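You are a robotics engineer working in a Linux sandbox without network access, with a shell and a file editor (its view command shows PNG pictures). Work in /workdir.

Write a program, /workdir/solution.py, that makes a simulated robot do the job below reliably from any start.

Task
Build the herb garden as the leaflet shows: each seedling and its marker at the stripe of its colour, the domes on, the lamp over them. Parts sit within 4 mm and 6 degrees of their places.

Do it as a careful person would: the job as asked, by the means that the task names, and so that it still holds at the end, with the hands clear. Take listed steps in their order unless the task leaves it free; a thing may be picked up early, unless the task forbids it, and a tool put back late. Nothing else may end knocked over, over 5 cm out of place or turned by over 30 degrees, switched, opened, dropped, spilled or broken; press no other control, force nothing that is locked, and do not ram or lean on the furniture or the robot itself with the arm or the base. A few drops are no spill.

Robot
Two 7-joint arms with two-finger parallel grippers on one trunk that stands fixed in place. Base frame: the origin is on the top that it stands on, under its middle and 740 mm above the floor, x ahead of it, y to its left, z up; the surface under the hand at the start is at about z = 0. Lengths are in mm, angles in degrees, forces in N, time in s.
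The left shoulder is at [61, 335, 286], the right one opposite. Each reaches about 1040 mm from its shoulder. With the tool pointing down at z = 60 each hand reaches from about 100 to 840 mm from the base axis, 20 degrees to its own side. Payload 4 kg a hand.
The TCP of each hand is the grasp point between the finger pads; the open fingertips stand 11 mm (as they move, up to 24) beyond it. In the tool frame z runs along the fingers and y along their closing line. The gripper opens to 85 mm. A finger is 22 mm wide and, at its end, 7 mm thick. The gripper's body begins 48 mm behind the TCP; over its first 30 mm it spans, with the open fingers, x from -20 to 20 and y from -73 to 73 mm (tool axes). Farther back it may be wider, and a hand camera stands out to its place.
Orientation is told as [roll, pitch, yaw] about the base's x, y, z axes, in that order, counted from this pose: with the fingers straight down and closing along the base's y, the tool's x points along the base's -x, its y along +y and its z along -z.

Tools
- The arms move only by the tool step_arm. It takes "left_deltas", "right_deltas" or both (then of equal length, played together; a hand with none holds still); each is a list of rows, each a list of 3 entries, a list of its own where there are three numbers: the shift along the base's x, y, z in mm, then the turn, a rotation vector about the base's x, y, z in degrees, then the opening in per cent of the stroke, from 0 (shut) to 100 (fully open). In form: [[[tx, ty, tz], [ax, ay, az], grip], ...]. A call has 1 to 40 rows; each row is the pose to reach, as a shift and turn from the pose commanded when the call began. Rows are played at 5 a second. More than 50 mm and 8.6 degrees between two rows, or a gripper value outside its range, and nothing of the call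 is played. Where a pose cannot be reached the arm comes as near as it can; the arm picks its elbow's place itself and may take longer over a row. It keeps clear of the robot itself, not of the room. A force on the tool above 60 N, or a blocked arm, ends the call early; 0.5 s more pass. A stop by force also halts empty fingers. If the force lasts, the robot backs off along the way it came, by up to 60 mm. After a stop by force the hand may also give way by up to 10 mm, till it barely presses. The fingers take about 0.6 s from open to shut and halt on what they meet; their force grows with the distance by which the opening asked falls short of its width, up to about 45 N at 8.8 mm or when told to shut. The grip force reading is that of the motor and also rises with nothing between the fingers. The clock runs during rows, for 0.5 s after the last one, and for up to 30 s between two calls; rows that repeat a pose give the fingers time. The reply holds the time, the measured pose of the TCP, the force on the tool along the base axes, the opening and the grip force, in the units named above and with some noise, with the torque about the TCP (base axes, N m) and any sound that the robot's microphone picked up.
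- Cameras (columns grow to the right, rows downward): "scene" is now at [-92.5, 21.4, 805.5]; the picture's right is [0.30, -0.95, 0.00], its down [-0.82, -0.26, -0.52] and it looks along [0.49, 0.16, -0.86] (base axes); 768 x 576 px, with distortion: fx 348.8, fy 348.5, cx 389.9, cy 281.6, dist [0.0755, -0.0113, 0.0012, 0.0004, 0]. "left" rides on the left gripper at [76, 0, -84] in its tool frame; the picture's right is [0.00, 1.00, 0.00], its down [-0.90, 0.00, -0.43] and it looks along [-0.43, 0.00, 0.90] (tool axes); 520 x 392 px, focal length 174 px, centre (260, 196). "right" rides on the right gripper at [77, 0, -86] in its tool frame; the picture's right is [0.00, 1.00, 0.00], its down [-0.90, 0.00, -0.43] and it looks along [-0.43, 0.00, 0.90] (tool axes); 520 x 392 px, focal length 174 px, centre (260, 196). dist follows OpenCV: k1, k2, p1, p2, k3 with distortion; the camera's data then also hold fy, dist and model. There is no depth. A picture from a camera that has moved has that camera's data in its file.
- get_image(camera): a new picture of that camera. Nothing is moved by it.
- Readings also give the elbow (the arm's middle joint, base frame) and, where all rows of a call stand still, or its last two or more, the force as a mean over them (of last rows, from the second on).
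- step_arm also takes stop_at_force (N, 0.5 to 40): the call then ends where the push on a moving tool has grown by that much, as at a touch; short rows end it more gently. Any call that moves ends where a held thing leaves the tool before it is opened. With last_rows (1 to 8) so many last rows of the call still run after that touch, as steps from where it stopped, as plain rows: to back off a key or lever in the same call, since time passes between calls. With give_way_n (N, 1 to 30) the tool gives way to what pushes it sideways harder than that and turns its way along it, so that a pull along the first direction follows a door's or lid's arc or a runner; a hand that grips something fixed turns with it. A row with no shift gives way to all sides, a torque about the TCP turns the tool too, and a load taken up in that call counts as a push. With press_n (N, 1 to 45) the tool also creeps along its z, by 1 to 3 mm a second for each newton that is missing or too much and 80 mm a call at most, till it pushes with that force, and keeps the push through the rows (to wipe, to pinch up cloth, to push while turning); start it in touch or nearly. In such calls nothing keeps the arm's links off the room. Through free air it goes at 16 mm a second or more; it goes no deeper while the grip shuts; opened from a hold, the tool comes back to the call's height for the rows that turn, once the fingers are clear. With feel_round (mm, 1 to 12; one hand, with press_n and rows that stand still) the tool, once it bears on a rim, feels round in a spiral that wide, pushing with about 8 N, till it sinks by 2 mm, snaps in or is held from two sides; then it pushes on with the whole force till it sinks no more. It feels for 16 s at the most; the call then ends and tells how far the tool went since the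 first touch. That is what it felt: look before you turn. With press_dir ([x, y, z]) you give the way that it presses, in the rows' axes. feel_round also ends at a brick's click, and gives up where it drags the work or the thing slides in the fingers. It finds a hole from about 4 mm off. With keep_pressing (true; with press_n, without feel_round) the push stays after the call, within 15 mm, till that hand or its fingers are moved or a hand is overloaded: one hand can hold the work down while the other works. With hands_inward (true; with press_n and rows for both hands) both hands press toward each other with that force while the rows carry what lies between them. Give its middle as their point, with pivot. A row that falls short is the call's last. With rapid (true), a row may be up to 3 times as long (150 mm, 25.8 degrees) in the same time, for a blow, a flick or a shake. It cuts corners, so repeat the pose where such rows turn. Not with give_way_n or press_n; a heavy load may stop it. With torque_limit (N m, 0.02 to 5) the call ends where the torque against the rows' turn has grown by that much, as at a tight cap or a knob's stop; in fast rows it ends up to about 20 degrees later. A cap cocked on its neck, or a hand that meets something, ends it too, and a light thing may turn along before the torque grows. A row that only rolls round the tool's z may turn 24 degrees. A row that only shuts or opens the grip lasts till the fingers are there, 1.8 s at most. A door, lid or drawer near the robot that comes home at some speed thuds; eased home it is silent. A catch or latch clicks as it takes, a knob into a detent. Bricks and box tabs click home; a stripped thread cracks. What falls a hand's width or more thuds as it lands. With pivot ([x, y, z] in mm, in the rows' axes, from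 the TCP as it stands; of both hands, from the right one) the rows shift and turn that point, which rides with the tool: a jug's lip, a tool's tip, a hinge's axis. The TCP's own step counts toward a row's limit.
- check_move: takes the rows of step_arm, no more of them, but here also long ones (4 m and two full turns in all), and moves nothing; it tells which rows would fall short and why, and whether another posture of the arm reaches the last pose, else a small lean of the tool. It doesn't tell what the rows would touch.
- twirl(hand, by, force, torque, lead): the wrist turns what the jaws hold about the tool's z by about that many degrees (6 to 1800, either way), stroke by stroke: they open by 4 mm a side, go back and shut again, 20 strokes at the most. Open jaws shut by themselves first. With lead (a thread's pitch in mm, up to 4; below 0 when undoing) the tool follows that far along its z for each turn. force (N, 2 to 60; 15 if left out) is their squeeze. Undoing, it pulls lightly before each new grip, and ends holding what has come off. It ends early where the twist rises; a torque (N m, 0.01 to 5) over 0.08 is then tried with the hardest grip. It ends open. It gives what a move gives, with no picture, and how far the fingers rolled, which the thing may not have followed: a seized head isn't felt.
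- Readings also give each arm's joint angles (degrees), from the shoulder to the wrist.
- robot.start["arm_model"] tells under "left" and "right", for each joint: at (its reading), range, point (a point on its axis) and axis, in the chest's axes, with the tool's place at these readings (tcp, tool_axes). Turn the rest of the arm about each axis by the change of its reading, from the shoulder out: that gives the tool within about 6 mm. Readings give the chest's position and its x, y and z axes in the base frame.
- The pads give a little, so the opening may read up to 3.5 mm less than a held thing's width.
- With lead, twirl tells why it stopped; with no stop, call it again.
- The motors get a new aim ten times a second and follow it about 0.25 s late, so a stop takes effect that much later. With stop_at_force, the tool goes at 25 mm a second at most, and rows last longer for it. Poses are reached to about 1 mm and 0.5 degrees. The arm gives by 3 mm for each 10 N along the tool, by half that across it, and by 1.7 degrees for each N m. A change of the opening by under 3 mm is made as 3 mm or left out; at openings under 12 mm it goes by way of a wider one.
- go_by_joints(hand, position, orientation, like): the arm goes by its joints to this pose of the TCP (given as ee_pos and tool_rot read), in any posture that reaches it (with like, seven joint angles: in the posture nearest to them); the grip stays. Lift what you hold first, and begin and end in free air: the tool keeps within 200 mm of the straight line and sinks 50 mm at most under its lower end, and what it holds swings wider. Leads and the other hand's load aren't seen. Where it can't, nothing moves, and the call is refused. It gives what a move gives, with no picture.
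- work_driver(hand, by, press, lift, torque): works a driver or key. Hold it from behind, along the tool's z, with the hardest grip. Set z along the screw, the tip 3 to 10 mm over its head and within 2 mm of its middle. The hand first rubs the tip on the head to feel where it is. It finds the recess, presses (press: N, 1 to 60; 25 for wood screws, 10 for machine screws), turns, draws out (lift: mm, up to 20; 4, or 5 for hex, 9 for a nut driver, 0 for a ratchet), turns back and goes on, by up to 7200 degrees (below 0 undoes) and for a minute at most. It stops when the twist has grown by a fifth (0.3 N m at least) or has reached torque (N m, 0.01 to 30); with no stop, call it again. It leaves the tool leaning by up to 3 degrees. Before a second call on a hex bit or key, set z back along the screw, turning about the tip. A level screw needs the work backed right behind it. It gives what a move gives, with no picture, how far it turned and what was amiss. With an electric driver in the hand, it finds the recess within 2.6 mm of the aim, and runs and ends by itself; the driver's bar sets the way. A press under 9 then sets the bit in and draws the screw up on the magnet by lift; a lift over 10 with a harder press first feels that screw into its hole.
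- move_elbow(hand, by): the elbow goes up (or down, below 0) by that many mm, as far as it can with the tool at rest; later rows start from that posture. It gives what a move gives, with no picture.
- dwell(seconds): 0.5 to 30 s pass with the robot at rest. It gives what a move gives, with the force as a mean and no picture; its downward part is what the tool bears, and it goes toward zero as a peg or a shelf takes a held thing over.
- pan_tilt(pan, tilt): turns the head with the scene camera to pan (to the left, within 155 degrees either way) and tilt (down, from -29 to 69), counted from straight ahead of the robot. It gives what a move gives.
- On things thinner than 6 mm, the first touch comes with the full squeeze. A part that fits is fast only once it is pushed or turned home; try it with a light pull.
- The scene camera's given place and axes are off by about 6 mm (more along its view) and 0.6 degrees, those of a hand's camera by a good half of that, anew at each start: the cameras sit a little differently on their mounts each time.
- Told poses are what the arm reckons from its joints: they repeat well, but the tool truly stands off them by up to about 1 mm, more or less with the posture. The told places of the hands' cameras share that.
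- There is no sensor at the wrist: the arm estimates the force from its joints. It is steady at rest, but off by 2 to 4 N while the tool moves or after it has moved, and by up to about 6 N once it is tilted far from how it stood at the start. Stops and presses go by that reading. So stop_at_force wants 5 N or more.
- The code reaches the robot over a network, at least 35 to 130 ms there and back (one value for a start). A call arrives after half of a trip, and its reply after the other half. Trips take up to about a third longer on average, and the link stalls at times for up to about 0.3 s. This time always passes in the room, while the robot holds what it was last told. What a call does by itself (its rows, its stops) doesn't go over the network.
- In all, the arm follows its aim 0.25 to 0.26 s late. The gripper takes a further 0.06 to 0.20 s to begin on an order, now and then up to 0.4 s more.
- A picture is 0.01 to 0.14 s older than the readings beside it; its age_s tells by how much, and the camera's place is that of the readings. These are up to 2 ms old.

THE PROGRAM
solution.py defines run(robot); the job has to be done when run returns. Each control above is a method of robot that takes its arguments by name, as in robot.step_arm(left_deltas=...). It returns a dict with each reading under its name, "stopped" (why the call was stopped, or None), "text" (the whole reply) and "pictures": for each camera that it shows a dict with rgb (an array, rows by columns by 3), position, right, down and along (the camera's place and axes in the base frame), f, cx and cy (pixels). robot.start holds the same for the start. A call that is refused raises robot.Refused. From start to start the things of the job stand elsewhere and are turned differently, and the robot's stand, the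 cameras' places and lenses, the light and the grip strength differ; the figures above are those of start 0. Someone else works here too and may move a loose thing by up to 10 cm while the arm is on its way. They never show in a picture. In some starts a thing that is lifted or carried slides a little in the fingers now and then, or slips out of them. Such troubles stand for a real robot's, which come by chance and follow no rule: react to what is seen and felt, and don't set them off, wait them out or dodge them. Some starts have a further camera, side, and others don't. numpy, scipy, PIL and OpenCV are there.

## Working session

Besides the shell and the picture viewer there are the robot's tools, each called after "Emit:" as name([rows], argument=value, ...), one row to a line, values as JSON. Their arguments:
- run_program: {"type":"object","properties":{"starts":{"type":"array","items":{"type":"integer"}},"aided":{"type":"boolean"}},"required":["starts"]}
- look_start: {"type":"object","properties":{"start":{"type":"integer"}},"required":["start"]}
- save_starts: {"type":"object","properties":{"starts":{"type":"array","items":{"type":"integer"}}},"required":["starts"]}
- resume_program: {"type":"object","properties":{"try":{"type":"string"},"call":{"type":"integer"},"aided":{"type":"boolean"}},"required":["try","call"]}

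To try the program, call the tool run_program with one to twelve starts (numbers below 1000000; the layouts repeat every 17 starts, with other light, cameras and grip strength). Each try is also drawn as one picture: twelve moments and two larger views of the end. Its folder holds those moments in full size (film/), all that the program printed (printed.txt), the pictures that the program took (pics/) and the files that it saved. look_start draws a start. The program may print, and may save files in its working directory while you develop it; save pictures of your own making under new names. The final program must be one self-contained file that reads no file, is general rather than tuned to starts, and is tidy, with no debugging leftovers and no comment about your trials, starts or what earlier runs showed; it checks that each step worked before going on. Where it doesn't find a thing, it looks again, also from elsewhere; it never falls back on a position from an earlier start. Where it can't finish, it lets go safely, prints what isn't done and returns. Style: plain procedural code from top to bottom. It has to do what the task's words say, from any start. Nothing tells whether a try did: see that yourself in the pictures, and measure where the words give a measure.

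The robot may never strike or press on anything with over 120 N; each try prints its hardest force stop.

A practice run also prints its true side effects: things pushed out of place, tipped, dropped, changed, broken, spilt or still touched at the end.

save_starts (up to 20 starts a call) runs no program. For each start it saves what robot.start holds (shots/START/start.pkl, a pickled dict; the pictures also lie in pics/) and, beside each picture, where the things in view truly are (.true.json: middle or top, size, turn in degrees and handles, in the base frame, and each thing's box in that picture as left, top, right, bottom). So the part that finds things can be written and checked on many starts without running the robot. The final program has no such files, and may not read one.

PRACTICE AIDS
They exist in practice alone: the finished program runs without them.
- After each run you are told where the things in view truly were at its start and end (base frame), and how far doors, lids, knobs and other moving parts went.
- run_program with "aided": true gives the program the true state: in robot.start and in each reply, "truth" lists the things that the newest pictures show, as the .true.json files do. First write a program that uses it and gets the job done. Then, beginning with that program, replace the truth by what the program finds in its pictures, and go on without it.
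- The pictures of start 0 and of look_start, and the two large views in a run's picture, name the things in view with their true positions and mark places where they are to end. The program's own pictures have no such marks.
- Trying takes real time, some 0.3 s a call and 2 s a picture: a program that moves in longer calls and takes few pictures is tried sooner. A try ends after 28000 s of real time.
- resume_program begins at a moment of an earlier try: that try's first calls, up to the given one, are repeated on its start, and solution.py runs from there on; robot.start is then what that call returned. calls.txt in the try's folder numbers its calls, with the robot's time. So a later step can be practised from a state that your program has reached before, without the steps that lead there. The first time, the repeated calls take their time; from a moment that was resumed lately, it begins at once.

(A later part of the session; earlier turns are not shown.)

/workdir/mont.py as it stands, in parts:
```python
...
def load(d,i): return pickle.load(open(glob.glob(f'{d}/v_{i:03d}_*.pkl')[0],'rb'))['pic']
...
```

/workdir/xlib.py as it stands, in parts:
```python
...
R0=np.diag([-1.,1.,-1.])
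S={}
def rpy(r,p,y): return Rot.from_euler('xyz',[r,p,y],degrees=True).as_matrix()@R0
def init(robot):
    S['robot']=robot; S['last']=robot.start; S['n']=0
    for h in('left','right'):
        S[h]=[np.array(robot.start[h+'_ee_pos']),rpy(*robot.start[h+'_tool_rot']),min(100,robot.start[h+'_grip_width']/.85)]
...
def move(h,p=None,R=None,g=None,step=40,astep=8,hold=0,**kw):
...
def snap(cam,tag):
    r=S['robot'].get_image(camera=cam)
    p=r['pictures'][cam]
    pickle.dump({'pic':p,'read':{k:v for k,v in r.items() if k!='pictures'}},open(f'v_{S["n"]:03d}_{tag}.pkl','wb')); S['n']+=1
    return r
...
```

View /workdir/tmp/a.png

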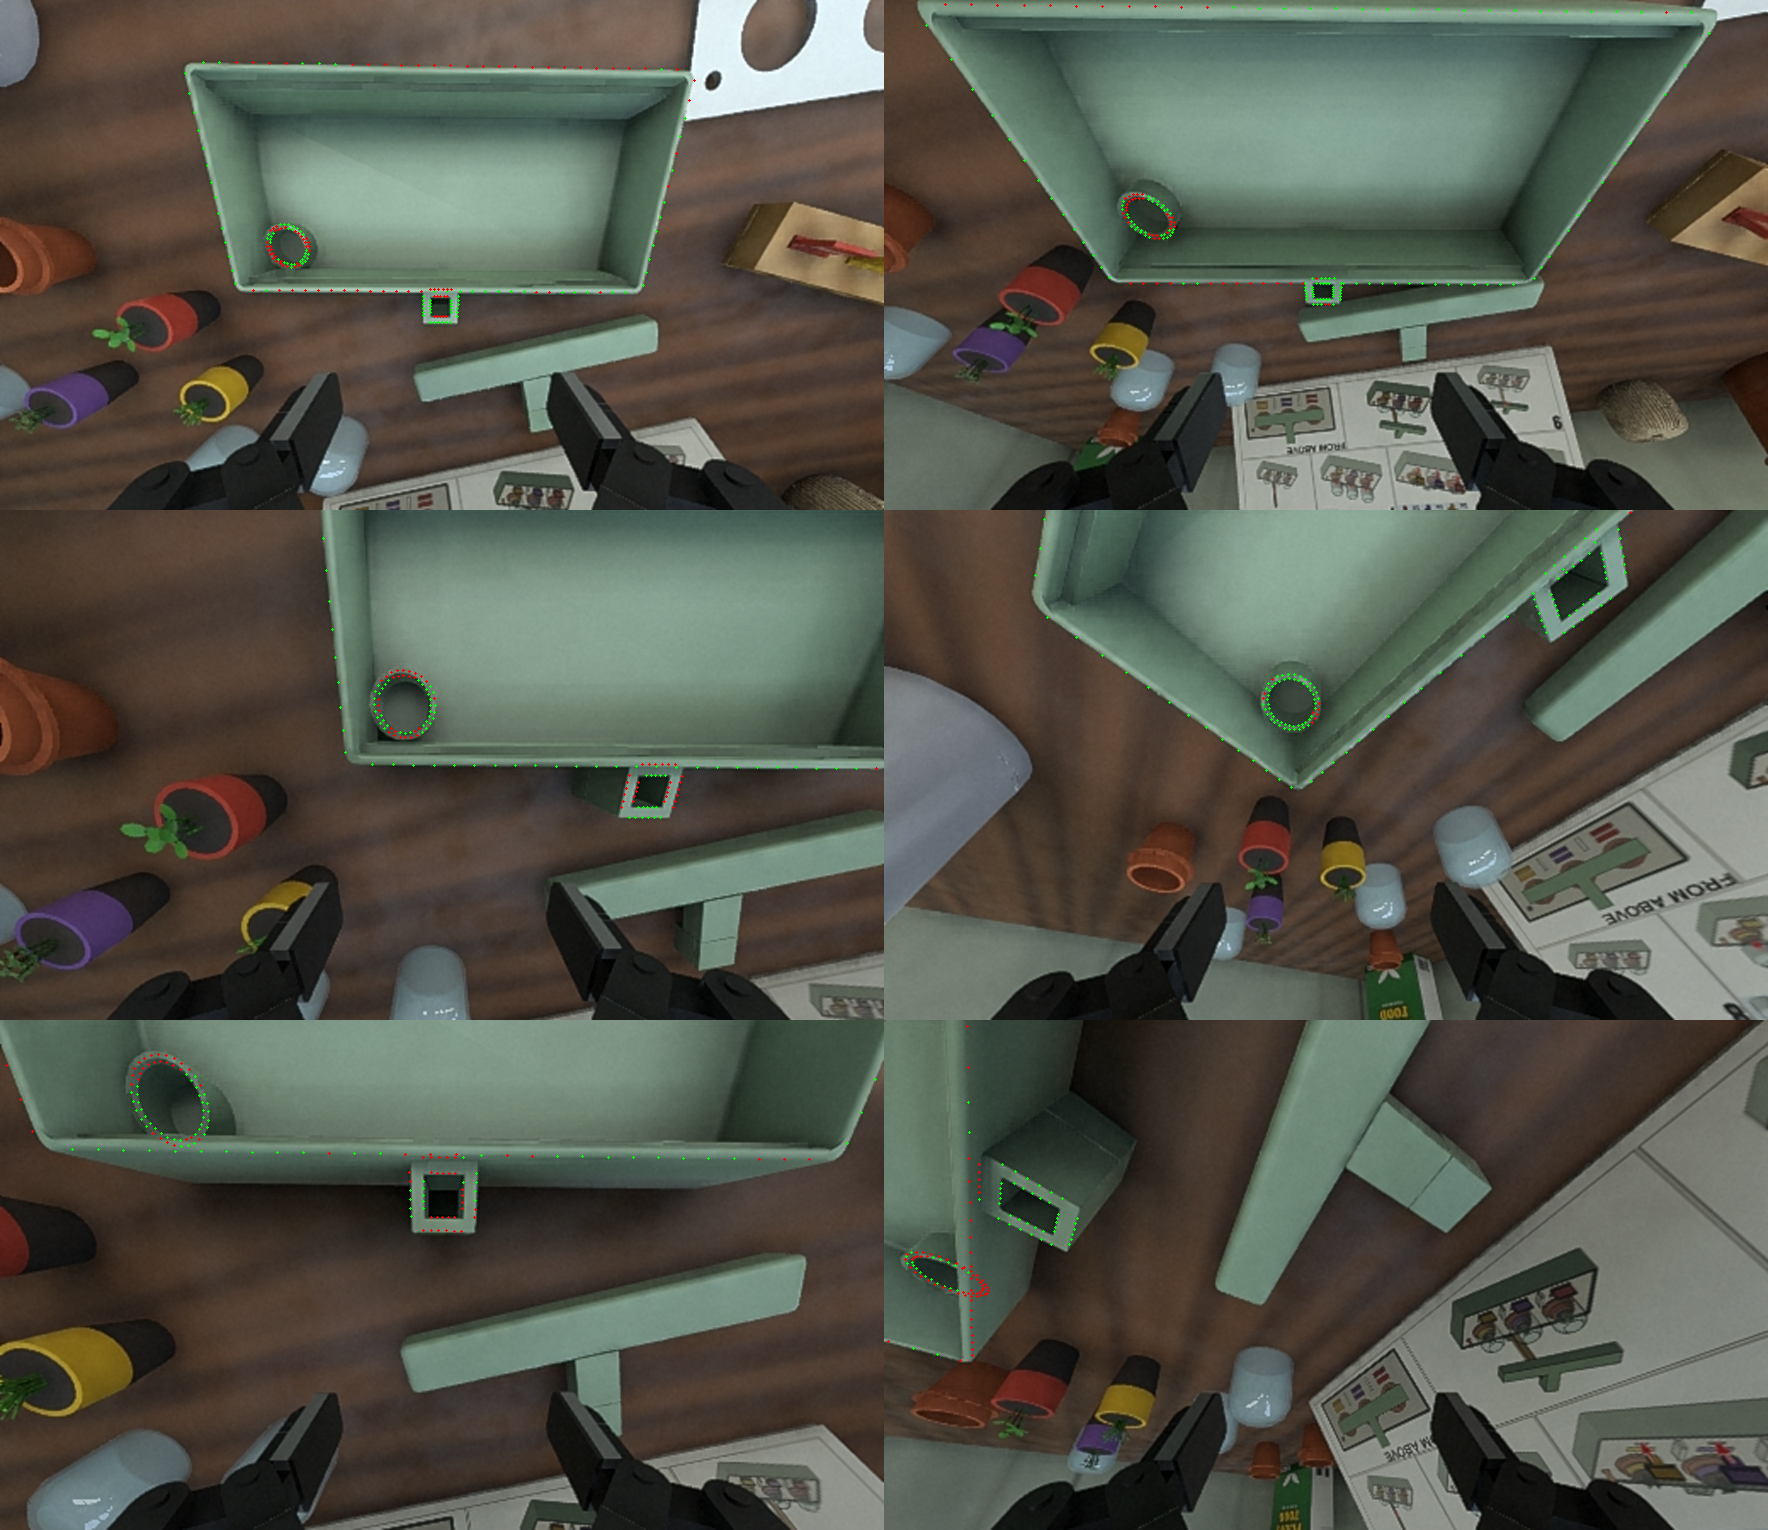

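```bash
cd /workdir; cat > kin.py <<'EOF'
SHOULDER = {"left": np.array([60., 330., 286.]), "right": np.array([60., -330., 286.])}
SIGNS = {"left": np.array([-1, 1, 1, 1, 1, 1, 1]), "right": np.array([1, 1, -1, 1, -1, 1, -1])}
UPPER, FORE, HAND = 421., 314.5, 309.5
def rz(a):
    c, s = np.cos(np.radians(a)), np.sin(np.radians(a))
    return np.array([[c, -s, 0], [s, c, 0], [0, 0, 1.]])
def ry(a):
    c, s = np.cos(np.radians(a)), np.sin(np.radians(a))
    return np.array([[c, 0, s], [0, 1., 0], [-s, 0, c]])
def wrap(a): return (a + 180.) % 360. - 180.
def bearing(v): return np.degrees(np.arctan2(v[1], v[0]))
def posture(hand, p, R, swivel=0.):
    w = p - HAND * R[:, 2] - SHOULDER[hand]
    d = np.linalg.norm(w)
    a = w / d
    along = np.clip((d * d + UPPER ** 2 - FORE ** 2) / (2 * d), -UPPER, UPPER)
    side = np.cross([0, 0, 1.], a); side /= np.linalg.norm(side)
    up = np.cross(a, side)
    e = a * along + np.sqrt(UPPER ** 2 - along ** 2) * (up * np.cos(np.radians(swivel)) + side * np.sin(np.radians(swivel)))
    q, F = [], np.eye(3)
    for link in (e, w - e, R[:, 2]):
        v = F.T @ link / np.linalg.norm(link)
        turn, bend = bearing(v), np.degrees(np.arccos(np.clip(v[2], -1, 1)))
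        if abs(turn) > 90 and len(q) == 0 and v @ (a*[1,1,0]) < 0:
            turn, bend = wrap(turn + 180), -bend
        q += [turn, bend]
        F = F @ rz(turn) @ ry(bend)
    q.append(bearing(-F.T @ R[:, 0]))
    return np.array(q) * SIGNS[hand], e + SHOULDER[hand]
def swivel_of(hand,r):
    R=rpy(*r[hand+'_tool_rot']); w=np.array(r[hand+'_ee_pos'])-HAND*R[:,2]-SHOULDER[hand]; a=w/np.linalg.norm(w)
    side = np.cross([0, 0, 1.], a); side /= np.linalg.norm(side); up=np.cross(a,side); e=np.array(r[hand+'_elbow'])-SHOULDER[hand]
    return np.degrees(np.arctan2(e@side,e@up))
EOF
cat xlib.py kin.py > tmp/k.py; python3 -c "
import sys; sys.path.insert(0,'tmp')
from k import *
np.set_printoptions(suppress=True,precision=1,linewidth=200)
for s in range(0,17,2):
    r=pickle.load(open(f'shots/{s}/start.pkl','rb'))
    for h in('left','right'):
        sw=swivel_of(h,r); q,e=posture(h,np.array(r[h+'_ee_pos']),rpy(*r[h+'_tool_rot']),sw)
        print(s,h,round(sw),q,np.array(r[h+'_joint angles']),e-r[h+'_elbow'])
"
cat xlib.py kin.py > solution.py; cat >> solution.py <<'EOF'
def euler(R): return list(Rot.from_matrix(R@R0.T).as_euler('xyz',degrees=True))
def rep(h,tag):
    r=S['last']; print('   ',tag,'swivel %.0f'%swivel_of(h,r),r[h+'_elbow'],'wall %.1f'%(time.time()-S['t0']))
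def jgo(h,p,R,sw=0):
    q,e=posture(h,np.array(p,float),R,sw)
    try: r=S['robot'].go_by_joints(hand=h,position=list(p),orientation=euler(R),like=list(q))
    except S['robot'].Refused as ex: print('refused',ex); return
    S['last']=r; S[h][0]=np.array(p,float); S[h][1]=R
    print('J',h,r['t'],np.round(np.array(r[h+'_ee_pos'])-p,1),np.round(q),r[h+'_joint angles'],r['stopped']); rep(h,'J')
    return r
def run(robot):
    init(robot); S['t0']=time.time()
    rep('left','');rep('right','')
    r=jgo('left',[380,500,330],rpy(0,0,0+60)); print(r['text'])
    jgo('right',[400,-350,300],rpy(0,0,-90))
    for p,y in(([400,-350,150],-90),([300,-50,200],-90),([300,-50,150],-150),([350,-600,200],-150),([550,-400,150],-180),([300,-100,200],-240),([300,-100,200],-100),([300,-100,200],20),([350,-400,200],-30),([350,-400,200],-180)):
        move('right',p,rpy(0,0,y)); rep('right','')
    r=robot.move_elbow(hand='right',by=100); S['last']=r; print(r['text']); rep('right','elbow'); 
    for i in range(8):
        move('right',S['right'][0]+[0.5,-0.3,0]);
    for i in range(3):
        move('right',S['right'][0]+[0,0,0],hold=2);
    for i in range(3):
        move('right',S['right'][0]+[20,10,-10],hold=3);
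    move('right',S['right'][0],rpy(0,0,-179.7));move('right',S['right'][0],rpy(0,0,-179.4));move('right',S['right'][0],rpy(0,0,-179.1))
    r=robot.check_move(right_deltas=[[[-200,0,0],[0,0,0],100],[[-300,0,-100],[0,0,0],100]]); print({k:v for k,v in r.items() if k!='truth'})
    r=robot.check_move(right_deltas=[[[-20,0,0],[0,0,0],100]]); print({k:v for k,v in r.items() if k!='truth'})
    jgo('left',[400,300,300],rpy(0,0,90))
    for p,y in(([400,300,250],90),([300,50,200],90),([300,50,150],150),([250,600,200],150),([550,200,250],180),([300,100,200],240),([300,100,200],100)):
        move('left',p,rpy(0,0,y)); rep('left','')
    for g in (50,20,10,5,0,7,12,30,100):
        move('left',g=g); snap('left','g%d'%g)
    rep('left','')
EOF
```

```text
0 left -8 [   2.6   11.9   28.1   90.1   -5.7   79.5 -154. ] [   6.6   11.3   33.1   90.9   -6.3   79.7 -152.9] [0.2 0.1 0. ]
0 right -2 [ 46.2  22.9  -4.2  66.3   1.5  91.  130. ] [ 48.3  22.9  -0.5  66.2   0.1  91.  131.2] [ 0.2  0.2 -0. ]
2 left -33 [  32.6   25.9   69.4   83.2  -24.1   87.5 -143.8] [  35.8   25.1   73.4   84.7  -23.9   88.  -142.7] [ 0.1 -0.3  0.6]
2 right -1 [ 43.6  19.5  -3.2  77.3   1.1  83.2 133.3] [ 45.8  19.5   0.4  77.2  -0.1  83.3 134.6] [0.  0.  0.8]
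4 left 11 [ -9.1  13.7 -37.4  97.3   8.6  72.  149.7] [ -5.3  14.1 -32.6  96.4   7.8  71.9 151. ] [ 0.5 -0.2  0. ]
4 right -18 [-11.6  18.9 -48.9  91.9  14.6  75.9 140.7] [ -8.6  19.5 -44.8  90.6  14.   75.7 141.9] [0.5 0.3 0.2]
6 left 0 [ 43.1  33.9  -0.4  47.7   0.3  98.3 136.5] [ 44.5  34.    3.   47.5  -1.6  98.5 137.7] [-0.6  0.6  0.4]
6 right 6 [  -4.7    9.5   26.8   89.8   -4.3   81.8 -148. ] [   0.2    9.    32.8   90.6   -4.8   82.  -146.9] [-0.5  0.3  0.2]
8 left 49 [-48.9  36.6 -89.1  95.7  36.8  84.8 136.2] [-46.2  37.4 -85.6  93.9  37.5  84.2 137.3] [ 0.1 -0.   0. ]
8 right -14 [  1.3  18.1 -36.6  81.   10.8  84.3 142.4] [  4.2  18.5 -32.4  80.1   9.9  84.2 143.7] [-0.1 -0.1  0. ]
10 left -7 [ -28.    24.5   14.4   84.2   -6.2   72.  -137. ] [ -26.3   24.2   17.2   84.7   -7.3   72.2 -135.8] [0.1 0.1 0. ]
10 right -2 [ 45.5  37.4  -2.5  50.6   1.6  92.  132.6] [ 46.7  37.4   0.7  50.5  -0.4  92.  133.8] [0.4 0.4 0.3]
12 left -17 [ -12.    27.3   31.7   77.8  -14.2   78.8 -136.5] [ -10.    26.8   34.8   78.6  -15.2   79.2 -135.2] [0.2 0.2 0.1]
12 right 0 [ 49.4  23.2   0.5  70.3  -0.2  86.5 131.1] [ 51.4  23.2   4.1  70.3  -1.6  86.6 132.4] [0.  0.1 1.1]
14 left 21 [  9.3  34.6 -33.5  66.5  18.4  83.8 140. ] [ 10.9  35.  -30.6  65.5  17.1  83.6 141.2] [-0.4  0.6  0.7]
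14 right -54 [-55.7  37.6 -96.8  95.8  37.3  89.5 136.9] [121.8 -38.3  82.6  97.3  38.   88.9 137.9] [-0.4 -0.  -0.3]
16 left 3 [ 37.4  29.6  -5.2  55.2   2.6  95.2 138.3] [ 38.9  29.7  -1.8  54.9   1.   95.3 139.6] [-0.5  0.5  0.7]
16 right 23 [   7.4   27.8   43.4   80.2  -19.    79.5 -143.9] [   9.4   27.1   46.3   81.3  -19.5   79.9 -142.8] [0.4 0.  0.8]
```

Emit:
run_program(starts=[1])

```text
start 1: the program ran to its end; ended at 89 s after 58 calls; force stops 0; side effects: none; picture: runs/005_start1/film.png
truly, at the start (base frame, mm): herb garden tank middle [264.0, -56.0, 31.0], turned -104.0 degrees; water level float middle [487.0, 355.0, 37.0], turned 94.0 degrees; planting deck middle [200.0, 274.0, 11.0], turned -96.0 degrees; wick pot middle [215.0, -367.0, 26.0], turned -67.0 degrees; basil seedling middle [285.0, -283.0, 40.0], turned -118.0 degrees; basil marker middle [353.0, 212.0, 33.0], turned -117.0 degrees; seedling dome middle [456.0, -214.0, 30.0], turned -97.0 degrees; wick pot middle [586.0, -346.0, 26.0], turned 109.0 degrees; thyme seedling middle [328.0, -396.0, 40.0], turned -28.0 degrees; thyme marker middle [401.0, 305.0, 33.0], turned -117.0 degrees; seedling dome middle [438.0, -328.0, 30.0], turned -83.0 degrees; wick pot middle [554.0, -464.0, 26.0], turned 124.0 degrees; chives seedling middle [353.0, -274.0, 40.0], turned -18.0 degrees; chives marker middle [377.0, 259.0, 33.0], turned -117.0 degrees; seedling dome middle [312.0, -522.0, 30.0], turned -121.0 degrees; lamp post middle [423.0, 349.0, 101.0], turned -117.0 degrees
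truly, at the end (base frame, mm): herb garden tank middle [264.0, -56.0, 31.0], turned -104.0 degrees; water level float middle [487.0, 355.0, 37.0], turned 94.0 degrees; planting deck middle [200.0, 274.0, 11.0], turned -96.0 degrees; wick pot middle [215.0, -367.0, 26.0], turned -67.0 degrees; basil seedling middle [285.0, -283.0, 40.0], turned -118.0 degrees; basil marker middle [353.0, 212.0, 33.0], turned -117.0 degrees; seedling dome middle [456.0, -214.0, 30.0], turned -97.0 degrees; wick pot middle [586.0, -346.0, 26.0], turned 109.0 degrees; thyme seedling middle [328.0, -396.0, 40.0], turned -28.0 degrees; thyme marker middle [401.0, 305.0, 33.0], turned -117.0 degrees; seedling dome middle [438.0, -328.0, 30.0], turned -83.0 degrees; wick pot middle [554.0, -464.0, 26.0], turned 124.0 degrees; chives seedling middle [353.0, -274.0, 40.0], turned -18.0 degrees; chives marker middle [377.0, 259.0, 33.0], turned -117.0 degrees; seedling dome middle [312.0, -522.0, 30.0], turned -121.0 degrees; lamp post middle [423.0, 349.0, 101.0], turned -117.0 degrees
 16.5, -16.6, 109.5, 5.7, 54.9, 34.6] None []
     swivel 6 [158.0, 265.1, 690.1] wall 63.0
left t 63.9 to [300.  50. 150.] err [ 0.3 -0.4 -0.7] [0.  0.  0.1] F [-2.3, 0.1, 1.1] w 85.2 0.1 [46.6, 20.4, -3.4, 114.4, 1.7, 45.2, -21.0] None []
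     swivel 2 [165.0, 226.8, 680.1] wall 65.8
left t 67.9 to [250. 600. 200.] err [ 0.6 -0.5  0. ] [ 0.   0.  -0.1] F [-0.5, 0.6, 0.1] w 85.2 0.0 [-18.6, 12.6, 43.6, 117.3, -10.8, 54.0, 97.9] None []
     swivel -10 [149.0, 367.2, 696.0] wall 69.5
left t 71.8 to [550. 200. 250.] err [-0.8  1.4  0.3] [ 0.1  0.1 -0.3] F [-0.2, -2.1, 0.1] w 85.2 0.1 [32.7, 31.0, 30.3, 78.6, -15.5, 74.7, -1.6] None []
     swivel -16 [248.0, 217.1, 645.1] wall 73.9
left t 74.8 to [300. 100. 200.] err [ 0.4 -0.1  0. ] [-0.   0.1 -0. ] F [0.0, 0.9, 0.2] w 85.2 0.0 [90.5, 15.9, 58.3, 117.1, -16.5, 55.6, -83.6] None []
     swivel -16 [67.1, 210.1, 688.9] wall 77.4
left t 79.0 to [300. 100. 200.] err [ 0.3  0.  -0.1] [ 0.  -0.2 -0.1] F [-1.1, 0.8, 0.1] w 85.2 0.0 [66.2, 11.4, 26.7, 116.6, -6.2, 53.2, 43.8] None []
     swivel -5 [99.9, 254.1, 697.9] wall 82.9
left t 80.3 to [300. 100. 200.] err [ 0.4 -0.1  0. ] [ 0.  -0.2 -0. ] F [-1.0, 0.8, 0.2] w 42.8 0.0 [66.2, 11.4, 26.7, 116.6, -6.3, 53.2, 43.8] None []
left t 81.5 to [300. 100. 200.] err [ 0.4 -0.1  0. ] [ 0.  -0.2 -0. ] F [-1.2, 0.7, 0.1] w 16.8 0.0 [66.2, 11.4, 26.7, 116.6, -6.3, 53.2, 43.8] None []
left t 82.5 to [300. 100. 200.] err [ 0.4 -0.1 -0.1] [ 0.  -0.2 -0. ] F [-1.1, 0.8, 0.1] w 9.2 0.1 [66.2, 11.4, 26.7, 116.6, -6.3, 53.2, 43.8] None []
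left t 83.6 to [300. 100. 200.] err [ 0.4 -0.1 -0.1] [ 0.  -0.2 -0. ] F [-1.1, 0.7, 0.1] w 3.6 0.0 [66.2, 11.4, 26.7, 116.6, -6.3, 53.2, 43.8] None []
left t 84.9 to [300. 100. 200.] err [ 0.4 -0.1 -0.1] [ 0.  -0.2 -0. ] F [-1.1, 0.8, 0.2] w 0.0 23.4 [66.2, 11.4, 26.7, 116.6, -6.3, 53.2, 43.8] None []
left t 85.9 to [300. 100. 200.] err [ 0.4  0.  -0.2] [ 0.  -0.1  0. ] F [-1.1, 0.7, 0.1] w 6.0 0.0 [66.2, 11.4, 26.7, 116.6, -6.3, 53.2, 43.8] None []
left t 86.9 to [300. 100. 200.] err [ 0.4  0.  -0.2] [ 0.  -0.1  0. ] F [-1.1, 0.8, 0.2] w 10.0 0.0 [66.2, 11.4, 26.7, 116.7, -6.3, 53.2, 43.8] None []
left t 87.8 to [300. 100. 200.] err [ 0.4  0.  -0.2] [ 0.  -0.2 -0. ] F [-1.1, 0.8, 0.2] w 26.0 0.0 [66.2, 11.4, 26.7, 116.7, -6.3, 53.2, 43.8] None []
left t 89.2 to [300. 100. 200.] err [ 0.4  0.  -0.3] [ 0.  -0.1  0. ] F [-1.0, 0.8, 0.2] w 85.2 0.1 [66.2, 11.4, 26.7, 116.7, -6.3, 53.2, 43.8] None []
     swivel -5 [99.9, 254.1, 697.9] wall 101.5
```

```bash
cd /workdir; cut -c1-400 runs/005_start1/printed.txt
```

```text
     swivel 17 [220.1, 320.2, 674.9] wall 0.0
     swivel -41 [238.0, -466.1, 641.9] wall 0.0
J left 2.3 [-0.6  0.1  0.4] [-28.   7.   0.  94.  -0.  78. 148.] [-29.4, 7.4, -1.3, 94.1, 0.2, 78.4, 148.2] None
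    J swivel 1 [104.9, 361.0, 702.9] wall 2.4
t: 2.3
left_ee_pos: [379.4, 500.1, 330.4]
left_tool_rot: [0.0, 0.0, 59.9]
left_wrist_force: [1.0, -0.2, 0.4]
left_moment: [-0.11, -0.18, 0.11]
left_grip_width: 85.2
left_gripper_force: 0.1
left_joint angles: [-29.4, 7.4, -1.3, 94.1, 0.2, 78.4, 148.2]
left_elbow: [104.9, 361.0, 702.9]
right_ee_pos: [476.3, -261.5, 306.8]
right_tool_rot: [0.0, 0.0, 0.1]
right_wrist_force: [0.1, 0.0, 0.0]
right_moment: [0.02, 0.02, -0.01]
right_grip_width: 85.2
right_gripper_force: 0.0
right_joint angles: [-34.7, 33.0, -73.9, 86.1, 31.7, 84.7, 140.5]
right_elbow: [238.0, -466.1, 641.9]
chest position: [0.0, -0.1, 285.8]
chest axes: [[1.0, 0.0001, 0.0], [-0.0001, 1.0, 0.0], [0.0, 0.0, 1.0]]
head pan, tilt: [-6.1, 60.7]
J right 6.3 [-0.3  0.  -0.2] [ -3.   6.  -0. 102.   0.  72.  93.] [-6.8, 5.6, -3.4, 102.0, 0.2, 72.3, 93.4] None
    J swivel -2 [99.8, -340.0, 705.0] wall 5.9
right t 7.8 to [ 400. -350.  150.] err [ 0.  -0.1  0.5] [ 0.1 -0.1  0.1] F [-0.3, 1.2, 0.5] w 85.2 0.1 [-3.9, 17.1, -0.2, 119.4, -0.1, 43.4, 93.9] None []
     swivel -1 [183.0, -343.9, 687.9] wall 8.1
right t 10.2 to [300. -50. 200.] err [-0.3 -0.2 -0.6] [ 0.  -0.1  0.1] F [-0.3, 0.1, -0.1] w 85.2 0.1 [37.8, 16.2, -14.4, 109.6, 5.0, 54.7, 35.6] None []
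     swivel -6 [155.2, -263.1, 690.1] wall 10.4
right t 12.4 to [300. -50. 150.] err [ 0.3  0.2 -0.1] [-0.   0.1  0. ] F [-1.8, 1.1, 0.8] w 85.2 0.1 [49.7, 20.3, 0.7, 114.4, -0.4, 45.4, -18.8] None []
     swivel -1 [158.0, -222.0, 681.0] wall 12.2
right t 16.4 to [ 350. -600.  200.] err [ 0.2  0.9 -0.2] [-0.   0.1  0. ] F [-0.2, -0.1, 0.2] w 85.2 0.0 [-21.6, 19.7, 28.2, 105.9, -10.8, 57.2, 84.4] None []
     swivel 10 [192.3, -389.0, 680.9] wall 16.3
right t 18.7 to [ 550. -400.  150.] err [ 0.1  2.4 -0.5] [-0.1  0.2  0.1] F [-1.9, 0.8, -0.1] w 85.2 0.2 [10.3, 35.8, 29.3, 90.9, -19.4, 58.6, 24.6] None []
     swivel 17 [306.1, -290.9, 625.2] wall 18.2
right t 22.1 to [ 300. -100.  200.] err [ 0.   0.  -0.1] [ 0.1 -0.2 -0. ] F [-0.1, -0.6, -0.5] w 85.2 0.1 [98.2, 19.5, 70.1, 117.6, -22.0, 57.3, -76.9] None []
     swivel 22 [49.0, -184.2, 680.1] wall 21.9
right t 26.2 to [ 300. -100.  200.] err [0. 0. 0.] [ 0.   0.  -0.1] F [-1.1, -0.4, 0.6] w 85.2 0.2 [74.0, 12.1, 36.3, 116.8, -8.9, 53.8, 46.9] None []
     swivel 8 [91.9, -243.2, 695.8] wall 25.6
right t 29.8 to [ 300. -100.  200.] err [ 0.5 -0.4 -0.2] [-0.  -0.2  0.2] F [-1.3, 0.0, -1.3] w 85.2 0.1 [55.9, 10.9, 14.5, 116.4, -3.3, 52.9, 160.6] None []
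     swivel 2 [109.9, -266.1, 699.0] wall 29.6
right t 32.6 to [ 350. -400.  200.] err [0.1 0.9 0.1] [-0.2  0.2  0. ] F [0.6, 0.3, 0.9] w 85.2 0.0 [25.4, 7.8, 43.8, 122.2, -6.5, 52.5, 172.1] None []
     swivel 6 [118.8, -310.0, 702.0] wall 32.0
right t 37.0 to [ 350. -400.  200.] err [0.1 0.5 0.1] [ 0.1  0.1 -0. ] F [-0.2, 0.5, -0.2] w 85.2 0.1 [47.7, 13.5, 73.6, 122.7, -16.1, 54.7, 35.0] None []
     swivel 17 [138.0, -259.1, 692.9] wall 36.4
t: 38.2
left_ee_pos: [379.5, 499.7, 330.0]
left_tool_rot: [0.0, 0.1, 59.9]
left_wrist_force: [0.1, 0.1, 1.1]
left_moment: [0.0, -0.26, 0.14]
left_grip_width: 85.2
left_gripper_force: 0.1
left_joint angles: [-29.4, 7.5, -1.3, 94.2, 0.1, 78.4, 148.2]
left_elbow: [104.9, 361.0, 702.9]
right_ee_pos: [350.1, -399.3, 199.9]
right_tool_rot: [-0.1, 0.0, 179.9]
right_wrist_force: [0.3, 0.0, -0.1]
right_moment: [-0.1, 0.0, 0.25]
right_grip_width: 85.2
right_gripper_force: 0.1
right_joint angles: [41.9, 10.8, 64.9, 122.6, -12.3, 53.5, 29.9]
right_elbow: [128.8, -280.0, 698.0]
right hand out of reach, approached as far as the arm can: row 1
chest position: [0.0, -0.1, 285.8]
chest axes: [[1.0, 0.0, 0.0], [0.0, 1.0, 0.0], [0.0, 0.0, 1.0]]
head pan, tilt: [-6.1, 60.7]
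    elbow swivel 12 [128.8, -280.0, 698.0] wall 37.5
right t 39.0 to [ 350.5 -400.3  200. ] err [0.5 0.7 0. ] [ 0.1  0.1 -0.1] F [-0.2, 0.2, 0.2] w 85.2 0.1 [41.7, 11.0, 64.8, 122.4, -12.5, 53.6, 30.1] None []
right t 39.8 to [ 351.  -400.6  200. ] err [0. 1. 0.] [ 0.1  0.1 -0. ] F [-0.2, 0.4, 0.0] w 85.2 0.1 [41.7, 11.0, 64.8, 122.4, -12.5, 53.6, 30.1] None []
right t 40.5 to [ 351.5 -400.9  200. ] err [ 0.5  0.2 -0.3] [ 0.1  0.1 -0. ] F [0.0, 0.7, -0.2] w 85.2 0.1 [41.3, 11.3, 64.7, 122.3, -12.8, 53.7, 30.6] None []
right t 41.3 to [ 352.  -401.2  200. ] err [ 0.   0.6 -0.3] [ 0.1  0.1 -0. ] F [0.0, 0.6, -0.1] w 85.2 0.2 [41.3, 11.3, 64.7, 122.3, -12.8, 53.7, 30.5] None []
right t 42.0 to [ 352.5 -401.5  200. ] err [0.4 0.8 0. ] [ 0.1  0.1 -0. ] F [-0.1, 0.6, -0.2] w 85.2 0.0 [41.1, 11.5, 64.6, 122.1, -13.0, 53.7, 30.7] None []
right t 42.7 to [ 353.  -401.8  200. ] err [ 0.   1.2 -0.1] [ 0.1  0.1 -0. ] F [-0.2, 0.7, -0.4] w 85.2 0.1 [41.1, 11.5, 64.6, 122.1, -13.0, 53.7, 30.7] None []
right t 43.5 to [ 353.5 -402.1  200. ] err [ 0.1  0.3 -0.1] [ 0.1  0.1 -0.1] F [-0.5, 0.8, -0.2] w 85.2 0.1 [40.7, 11.7, 64.5, 121.9, -13.2, 53.8, 31.1] None []
right t 44.2 to [ 354.  -402.4  200. ] err [-0.4  0.7 -0.1] [ 0.1  0.1 -0. ] F [-0.3, 0.7, -0.3] w 85.2 0.1 [40.7, 11.7, 64.5, 122.0, -13.2, 53.8, 31.1] None []
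right t 45.3 to [ 354.  -402.4  200. ] err [-0.4  0.7 -0.1] [ 0.1  0.1 -0. ] F [-0.3, 0.6, -0.4] w 85.2 0.1 [40.7, 11.7, 64.5, 122.0, -13.2, 53.8, 31.1] None []
right t 46.5 to [ 354.  -402.4  200. ] err [-0.4  0.7 -0.1] [ 0.1  0.1 -0. ] F [-0.2, 0.6, -0.4] w 85.2 0.1 [40.7, 11.7, 64.5, 122.0, -13.2, 53.8, 31.1] None []
right t 47.6 to [ 354.  -402.4  200. ] err [-0.4  0.7 -0.1] [ 0.1  0.1 -0. ] F [-0.4, 0.8, -0.4] w 85.2 0.0 [40.7, 11.7, 64.5, 122.0, -13.2, 53.8, 31.1] None []
right t 49.7 to [ 374.  -392.4  190. ] err [0.7 0.1 0.2] [ 0.1  0.1 -0.1] F [-0.7, -0.3, 0.8] w 85.2 0.1 [38.3, 16.1, 61.5, 120.1, -17.7, 53.5, 33.1] None []
right t 51.0 to [ 394.  -382.4  180. ] err [ 0.3  0.  -0.3] [ 0.1  0.1 -0. ] F [-1.0, 0.2, 0.3] w 85.2 0.2 [36.6, 19.8, 58.8, 118.3, -21.3, 53.2, 33.8] None []
right t 52.4 to [ 414.  -372.4  170. ] err [-0.3  0.2 -0.3] [ 0.1  0.1 -0.1] F [-0.6, -0.8, 0.9] w 85.2 0.1 [35.2, 23.2, 56.3, 116.2, -24.3, 53.1, 34.0] None []
right t 53.3 to [ 414.  -372.4  170. ] err [0.9 0.  0.4] [0.1 0.1 0.2] F [-0.6, -0.1, 0.1] w 85.2 0.0 [35.1, 23.1, 56.1, 116.0, -24.2, 53.2, 34.4] None []
right t 54.0 to [ 414.  -372.4  170. ] err [ 0.8 -0.1  0.4] [ 0.1  0.1 -0.2] F [-0.5, -0.3, -0.1] w 85.2 0.0 [35.1, 23.1, 56.2, 116.0, -24.2, 53.2, 34.4] None []
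right t 54.7 to [ 414.  -372.4  170. ] err [ 0.7 -0.1  0.3] [0.1 0.1 0.1] F [-0.7, -0.2, 0.4] w 85.2 0.1 [34.9, 23.1, 56.0, 116.1, -24.1, 53.2, 34.8] None []
{'stopped': None, 'text': 'right hand would fall short: row 2 (row 2: joint 4 at its end (1 is at the shoulder); short by 139.0 mm and 0.0 degrees; no clear posture reaches the last pose from here)', 'right hand would fall short': 'row 2 (row 2: joint 4 at its end (1 is at the shoulder); short by 139.0 mm and 0.0 degrees; no clear posture reaches the last pose from here)', 'pictures': {}}
{'stopped': None, 'text': 'every row is in reach', 'every row is in reach': '', 'pictures': {}}
J left 58.7 [-0.3 -0.2 -0.6] [  5.   6.  -0. 102.   0.  72.  85.] [4.0, 5.7, -0.9, 102.0, 0.0, 72.3, 85.1] None
    J swivel 1 [101.9, 332.0, 705.2] wall 60.0
left t 59.6 to [400. 300. 250.] err [ 0.3 -0.4  0. ] [-0.1  0.1  0.1] F [-0.5, 0.6, 2.5] w 85.2 0.0 [3.8, 8.5, -1.1, 108.5, 0.1, 63.1, 85.0] None []
     swivel 1 [122.1, 330.8, 702.0] wall 60.9
left t 61.7 to [300.  50. 200.] err [-1.   0.1 -0.1] [0. 0. 0.] F [-0.8, -0.7, -0.8] w 85.2 0.1 [36.1, 16.5, -16.6, 109.5, 5.7, 54.9, 34.6] None []
     swivel 6 [158.0, 265.1, 690.1] wall 63.0
left t 63.9 to [300.  50. 150.] err [ 0.3 -0.4 -0.7] [0.  0.  0.1] F [-2.3, 0.1, 1.1] w 85.2 0.1 [46.6, 20.4, -3.4, 114.4, 1.7, 45.2, -21.0] None []
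     swivel 2 [165.0, 226.8, 680.1] wall 65.8
left t 67.9 to [250. 600. 200.] err [ 0.6 -0.5  0. ] [ 0.   0.  -0.1] F [-0.5, 0.6, 0.1] w 85.2 0.0 [-18.6, 12.6, 43.6, 117.3, -10.8, 54.0, 97.9] None []
     swivel -10 [149.0, 367.2, 696.0] wall 69.5
left t 71.8 to [550. 200. 250.] err [-0.8  1.4  0.3] [ 0.1  0.1 -0.3] F [-0.2, -2.1, 0.1] w 85.2 0.1 [32.7, 31.0, 30.3, 78.6, -15.5, 74.7, -1.6] None []
     swivel -16 [248.0, 217.1, 645.1] wall 73.9
left t 74.8 to [300. 100. 200.] err [ 0.4 -0.1  0. ] [-0.   0.1 -0. ] F [0.0, 0.9, 0.2] w 85.2 0.0 [90.5, 15.9, 58.3, 117.1, -16.5, 55.6, -83.6] None []
     swivel -16 [67.1, 210.1, 688.9] wall 77.4
left t 79.0 to [300. 100. 200.] err [ 0.3  0.  -0.1] [ 0.  -0.2 -0.1] F [-1.1, 0.8, 0.1] w 85.2 0.0 [66.2, 11.4, 26.7, 116.6, -6.2, 53.2, 43.8] None []
     swivel -5 [99.9, 254.1, 697.9] wall 82.9
left t 80.3 to [300. 100. 200.] err [ 0.4 -0.1  0. ] [ 0.  -0.2 -0. ] F [-1.0, 0.8, 0.2] w 42.8 0.0 [66.2, 11.4, 26.7, 116.6, -6.3, 53.2, 43.8] None []
left t 81.5 to [300. 100. 200.] err [ 0.4 -0.1  0. ] [ 0.  -0.2 -0. ] F [-1.2, 0.7, 0.1] w 16.8 0.0 [66.2, 11.4, 26.7, 116.6, -6.3, 53.2, 43.8] None []
left t 82.5 to [300. 100. 200.] err [ 0.4 -0.1 -0.1] [ 0.  -0.2 -0. ] F [-1.1, 0.8, 0.1] w 9.2 0.1 [66.2, 11.4, 26.7, 116.6, -6.3, 53.2, 43.8] None []
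left t 83.6 to [300. 100. 200.] err [ 0.4 -0.1 -0.1] [ 0.  -0.2 -0. ] F [-1.1, 0.7, 0.1] w 3.6 0.0 [66.2, 11.4, 26.7, 116.6, -6.3, 53.2, 43.8] None []
left t 84.9 to [300. 100. 200.] err [ 0.4 -0.1 -0.1] [ 0.  -0.2 -0. ] F [-1.1, 0.8, 0.2] w 0.0 23.4 [66.2, 11.4, 26.7, 116.6, -6.3, 53.2, 43.8] None []
left t 85.9 to [300. 100. 200.] err [ 0.4  0.  -0.2] [ 0.  -0.1  0. ] F [-1.1, 0.7, 0.1] w 6.0 0.0 [66.2, 11.4, 26.7, 116.6, -6.3, 53.2, 43.8] None []
left t 86.9 to [300. 100. 200.] err [ 0.4  0.  -0.2] [ 0.  -0.1  0. ] F [-1.1, 0.8, 0.2] w 10.0 0.0 [66.2, 11.4, 26.7, 116.7, -6.3, 53.2, 43.8] None []
left t 87.8 to [300. 100. 200.] err [ 0.4  0.  -0.2] [ 0.  -0.2 -0. ] F [-1.1, 0.8, 0.2] w 26.0 0.0 [66.2, 11.4, 26.7, 116.7, -6.3, 53.2, 43.8] None []
left t 89.2 to [300. 100. 200.] err [ 0.4  0.  -0.3] [ 0.  -0.1  0. ] F [-1.0, 0.8, 0.2] w 85.2 0.1 [66.2, 11.4, 26.7, 116.7, -6.3, 53.2, 43.8] None []
     swivel -5 [99.9, 254.1, 697.9] wall 101.5
```

```bash
cd /workdir; cat >> kin.py <<'EOF'
def euler(R): return list(Rot.from_matrix(R@R0.T).as_euler('xyz',degrees=True))
def jgo(h,p,R,sw=0):
    q,e=posture(h,np.array(p,float),R,sw)
    try: r=S['robot'].go_by_joints(hand=h,position=list(p),orientation=euler(R),like=list(q))
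    except S['robot'].Refused as ex: print('refused',ex,np.round(q)); return
    S['last']=r; S[h][0]=np.array(p,float); S[h][1]=R
    print('J',h,r['t'],np.round(np.array(r[h+'_ee_pos'])-p,1),np.round(q),r[h+'_joint angles'],r['stopped'])
    return r
EOF
cat xlib.py kin.py > solution.py; cat >> solution.py <<'EOF'
def snap2(tag):
    r=S['robot'].get_image(camera='right'); p=r['pictures']['right']
    pickle.dump({'pic':p,'read':{k:v for k,v in S['last'].items() if k!='pictures'}},open(f'v_{S["n"]:03d}_{tag}.pkl','wb')); S['n']+=1
def show(tag,p,yaw,g0,g1,dz,yaws=(54,144),back=True):
    h='left'; p=np.array(p,float); R=rpy(0,0,yaw)
    move(h,[p[0],p[1],360]); move(h,None,R,g0); move(h,p+[0,0,40]); move(h,p,step=20); snap2(tag+'_dummy') if 0 else None
    move(h,g=g1,hold=3); snap(h,tag+'_grasp')
    move(h,p+[0,0,50],step=20); move(h,[p[0],p[1],400]); 
    for y in yaws:
        move(h,[454,224,400],rpy(0,0,y)); move(h,[454,224,326+dz]); snap2(tag); 
    snap(h,tag+'_held')
    move(h,[454,224,420]); move(h,[p[0],p[1],400],R); move(h,p+[0,0,60]); move(h,p+[0,0,0.5],step=10,stop_at_force=8)
    move(h,g=g0,hold=2); move(h,p+[0,0,60]); move(h,[p[0],p[1],360])
def run(robot):
    init(robot)
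    jgo('right',[400,-350,300],rpy(0,0,-90))
    jgo('left',[300,220,250],rpy(0,0,60))
    for y in(60,130,200,250):
        move('left',[260,230,130],rpy(0,0,y)); snap('left','cal')
    move('left',[300,230,300],rpy(0,0,160)); snap('left','trunk')
    jgo('left',[300,650,350],rpy(0,0,160))
    jgo('right',[330,-50,300],rpy(0,0,-150)); snap('right','trunk')
    move('right',[300,-20,180],rpy(0,-25,-170)); snap('right','trunk')
    move('right',[250,120,200],rpy(0,0,-150));  snap('right','trunk')
    for y in(-150,-90,-30,30):
        move('right',[220,220,130],rpy(0,0,y)); snap('right','cal')
    move('right',[330,0,350],rpy(0,0,-126))
    jgo('right',[408,159,290],rpy(0,45,-126)); jgo('right',[408,159,250],rpy(0,89,-126))
    jgo('left',[400,400,400],rpy(0,0,100))
    for y in (54,144,234):
        move('left',[470,246,400],rpy(0,0,y)); move('left',[470,246,290]); snap2('hand')
    move('left',[454,224,400],rpy(0,0,144),g=0); move('left',[470,246,290]); snap2('hand'); move('left',[454,224,400])
    show('marker',[401,305,68],63,25,0,40,(54,144,234))
    show('float',[487,355,84],63,30,0,48,(144,))
    move('left',[400,350,400]);
    move('right',[350,-50,300],rpy(0,0,-126)); move('right',[400,-350,300],rpy(0,0,-126))
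EOF
```

```text
(no output)
```

Emit:
run_program(starts=[1])

```text
start 1: the program ran to its end; ended at 141 s after 91 calls; force stops 1, the hardest at 84 N; side effects: none; picture: runs/006_start1/film.png
truly, at the start (base frame, mm): herb garden tank middle [264.0, -56.0, 31.0], turned -104.0 degrees; water level float middle [487.0, 355.0, 37.0], turned 94.0 degrees; planting deck middle [200.0, 274.0, 11.0], turned -96.0 degrees; wick pot middle [215.0, -367.0, 26.0], turned -67.0 degrees; basil seedling middle [285.0, -283.0, 40.0], turned -118.0 degrees; basil marker middle [353.0, 212.0, 33.0], turned -117.0 degrees; seedling dome middle [456.0, -214.0, 30.0], turned -97.0 degrees; wick pot middle [586.0, -346.0, 26.0], turned 109.0 degrees; thyme seedling middle [328.0, -396.0, 40.0], turned -28.0 degrees; thyme marker middle [401.0, 305.0, 33.0], turned -117.0 degrees; seedling dome middle [438.0, -328.0, 30.0], turned -83.0 degrees; wick pot middle [554.0, -464.0, 26.0], turned 124.0 degrees; chives seedling middle [353.0, -274.0, 40.0], turned -18.0 degrees; chives marker middle [377.0, 259.0, 33.0], turned -117.0 degrees; seedling dome middle [312.0, -522.0, 30.0], turned -121.0 degrees; lamp post middle [423.0, 349.0, 101.0], turned -117.0 degrees
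truly, at the end (base frame, mm): herb garden tank middle [264.0, -56.0, 31.0], turned -104.0 degrees; water level float middle [487.0, 355.0, 37.0], turned 94.0 degrees; planting deck middle [200.0, 274.0, 11.0], turned -96.0 degrees; basil seedling middle [285.0, -283.0, 40.0], turned -118.0 degrees; basil marker middle [353.0, 212.0, 33.0], turned -117.0 degrees; seedling dome middle [456.0, -214.0, 30.0], turned -97.0 degrees; wick pot middle [586.0, -346.0, 26.0], turned 109.0 degrees; thyme seedling middle [328.0, -396.0, 40.0], turned -28.0 degrees; thyme marker middle [401.0, 305.0, 33.0], turned -117.0 degrees; seedling dome middle [438.0, -328.0, 30.0], turned -83.0 degrees; wick pot middle [554.0, -464.0, 26.0], turned 124.0 degrees; chives seedling middle [353.0, -274.0, 40.0], turned -18.0 degrees; chives marker middle [377.0, 259.0, 33.0], turned -117.0 degrees; seedling dome middle [312.0, -522.0, 30.0], turned -121.0 degrees; lamp post middle [424.0, 350.0, 101.0], turned -117.0 degrees; grow lamp head middle [434.0, -5.0, 13.0], turned -90.0 degrees
-0.8 -1.   0.1] [-0.2  0.2  0.2] F [-1.3, 1.0, -1.5] w 26.0 0.0 [5.9, 15.7, 13.1, 78.4, -3.7, 86.5, 123.8] None []
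left t 139.6 to [400. 350. 400.] err [-1.3 -0.9 -0.2] [-0.2  0.2  0.1] F [0.3, 0.7, 1.6] w 26.0 0.2 [7.2, 3.3, 11.7, 86.1, -0.8, 90.9, 121.4] None []
right t 140.3 to [350. -50. 300.] err [ 56.7 208.4 -51.7] [ 72.1 -52.9  -0.2] F [-0.8, 2.6, 1.2] w 85.2 0.0 [96.9, 67.7, 60.8, 137.6, 175.2, 89.9, 125.9] None []
t: 140.3
left_ee_pos: [399.4, 349.4, 399.8]
left_tool_rot: [0.2, 0.3, 63.2]
left_wrist_force: [0.1, 0.8, 1.4]
left_moment: [0.0, -0.18, -0.07]
left_grip_width: 26.0
left_gripper_force: 0.0
left_joint angles: [7.2, 3.5, 11.8, 85.9, -0.9, 91.0, 121.4]
left_elbow: [86.9, 332.0, 705.9]
right_ee_pos: [406.7, 158.4, 248.3]
right_tool_rot: [14.0, 89.4, -112.4]
right_wrist_force: [-0.8, 2.6, 1.2]
right_moment: [-0.35, 0.53, 0.07]
right_grip_width: 85.2
right_gripper_force: 0.0
right_joint angles: [96.9, 67.7, 60.8, 137.6, 175.2, 89.9, 125.9]
right_elbow: [21.9, 60.0, 440.0]
right hand out of reach, approached as far as the arm can: row 1 (row 1: joint 5 at its end (1 is at the shoulder); short by 18.0 mm and 7.0 degrees)
right joints allow a turn about the tool's z of: [340.0, -60.0]
chest position: [0.0, -0.1, 285.8]
chest axes: [[1.0, 0.0, 0.0], [0.0, 1.0, 0.0], [0.0, 0.0, 1.0]]
head pan, tilt: [-6.1, 60.7]
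stops so far: 1, the hardest at 84 N
right t 141.3 to [ 400. -350.  300.] err [  5.9 505.4 -52.1] [ 71.4 -53.1  -0.3] F [-1.2, 2.0, -0.3] w 85.2 0.1 [94.2, 63.4, 55.3, 138.0, 175.2, 90.1, 132.8] None []
t: 141.3
left_ee_pos: [399.3, 349.4, 399.8]
left_tool_rot: [0.2, 0.3, 63.2]
left_wrist_force: [0.1, 0.9, 1.3]
left_moment: [-0.02, -0.18, -0.08]
left_grip_width: 26.0
left_gripper_force: 0.0
left_joint angles: [7.2, 3.5, 11.8, 85.9, -0.9, 91.0, 121.4]
left_elbow: [86.9, 332.0, 705.9]
right_ee_pos: [405.9, 155.4, 247.9]
right_tool_rot: [24.0, 88.9, -102.8]
right_wrist_force: [-1.2, 2.0, -0.3]
right_moment: [-0.03, 0.31, 0.04]
right_grip_width: 85.2
right_gripper_force: 0.1
right_joint angles: [94.2, 63.4, 55.3, 138.0, 175.2, 90.1, 132.8]
right_elbow: [41.1, 48.1, 469.2]
right hand out of reach, approached as far as the arm can: row 1 (row 1: joint 5 at its end (1 is at the shoulder); short by 36.0 mm and 7.0 degrees)
right joints allow a turn about the tool's z of: [340.0, -50.0]
chest position: [0.0, -0.1, 285.8]
chest axes: [[1.0, 0.0, 0.0], [0.0, 1.0, 0.0], [0.0, 0.0, 1.0]]
head pan, tilt: [-6.1, 60.7]
stops so far: 1, the hardest at 84 N
```

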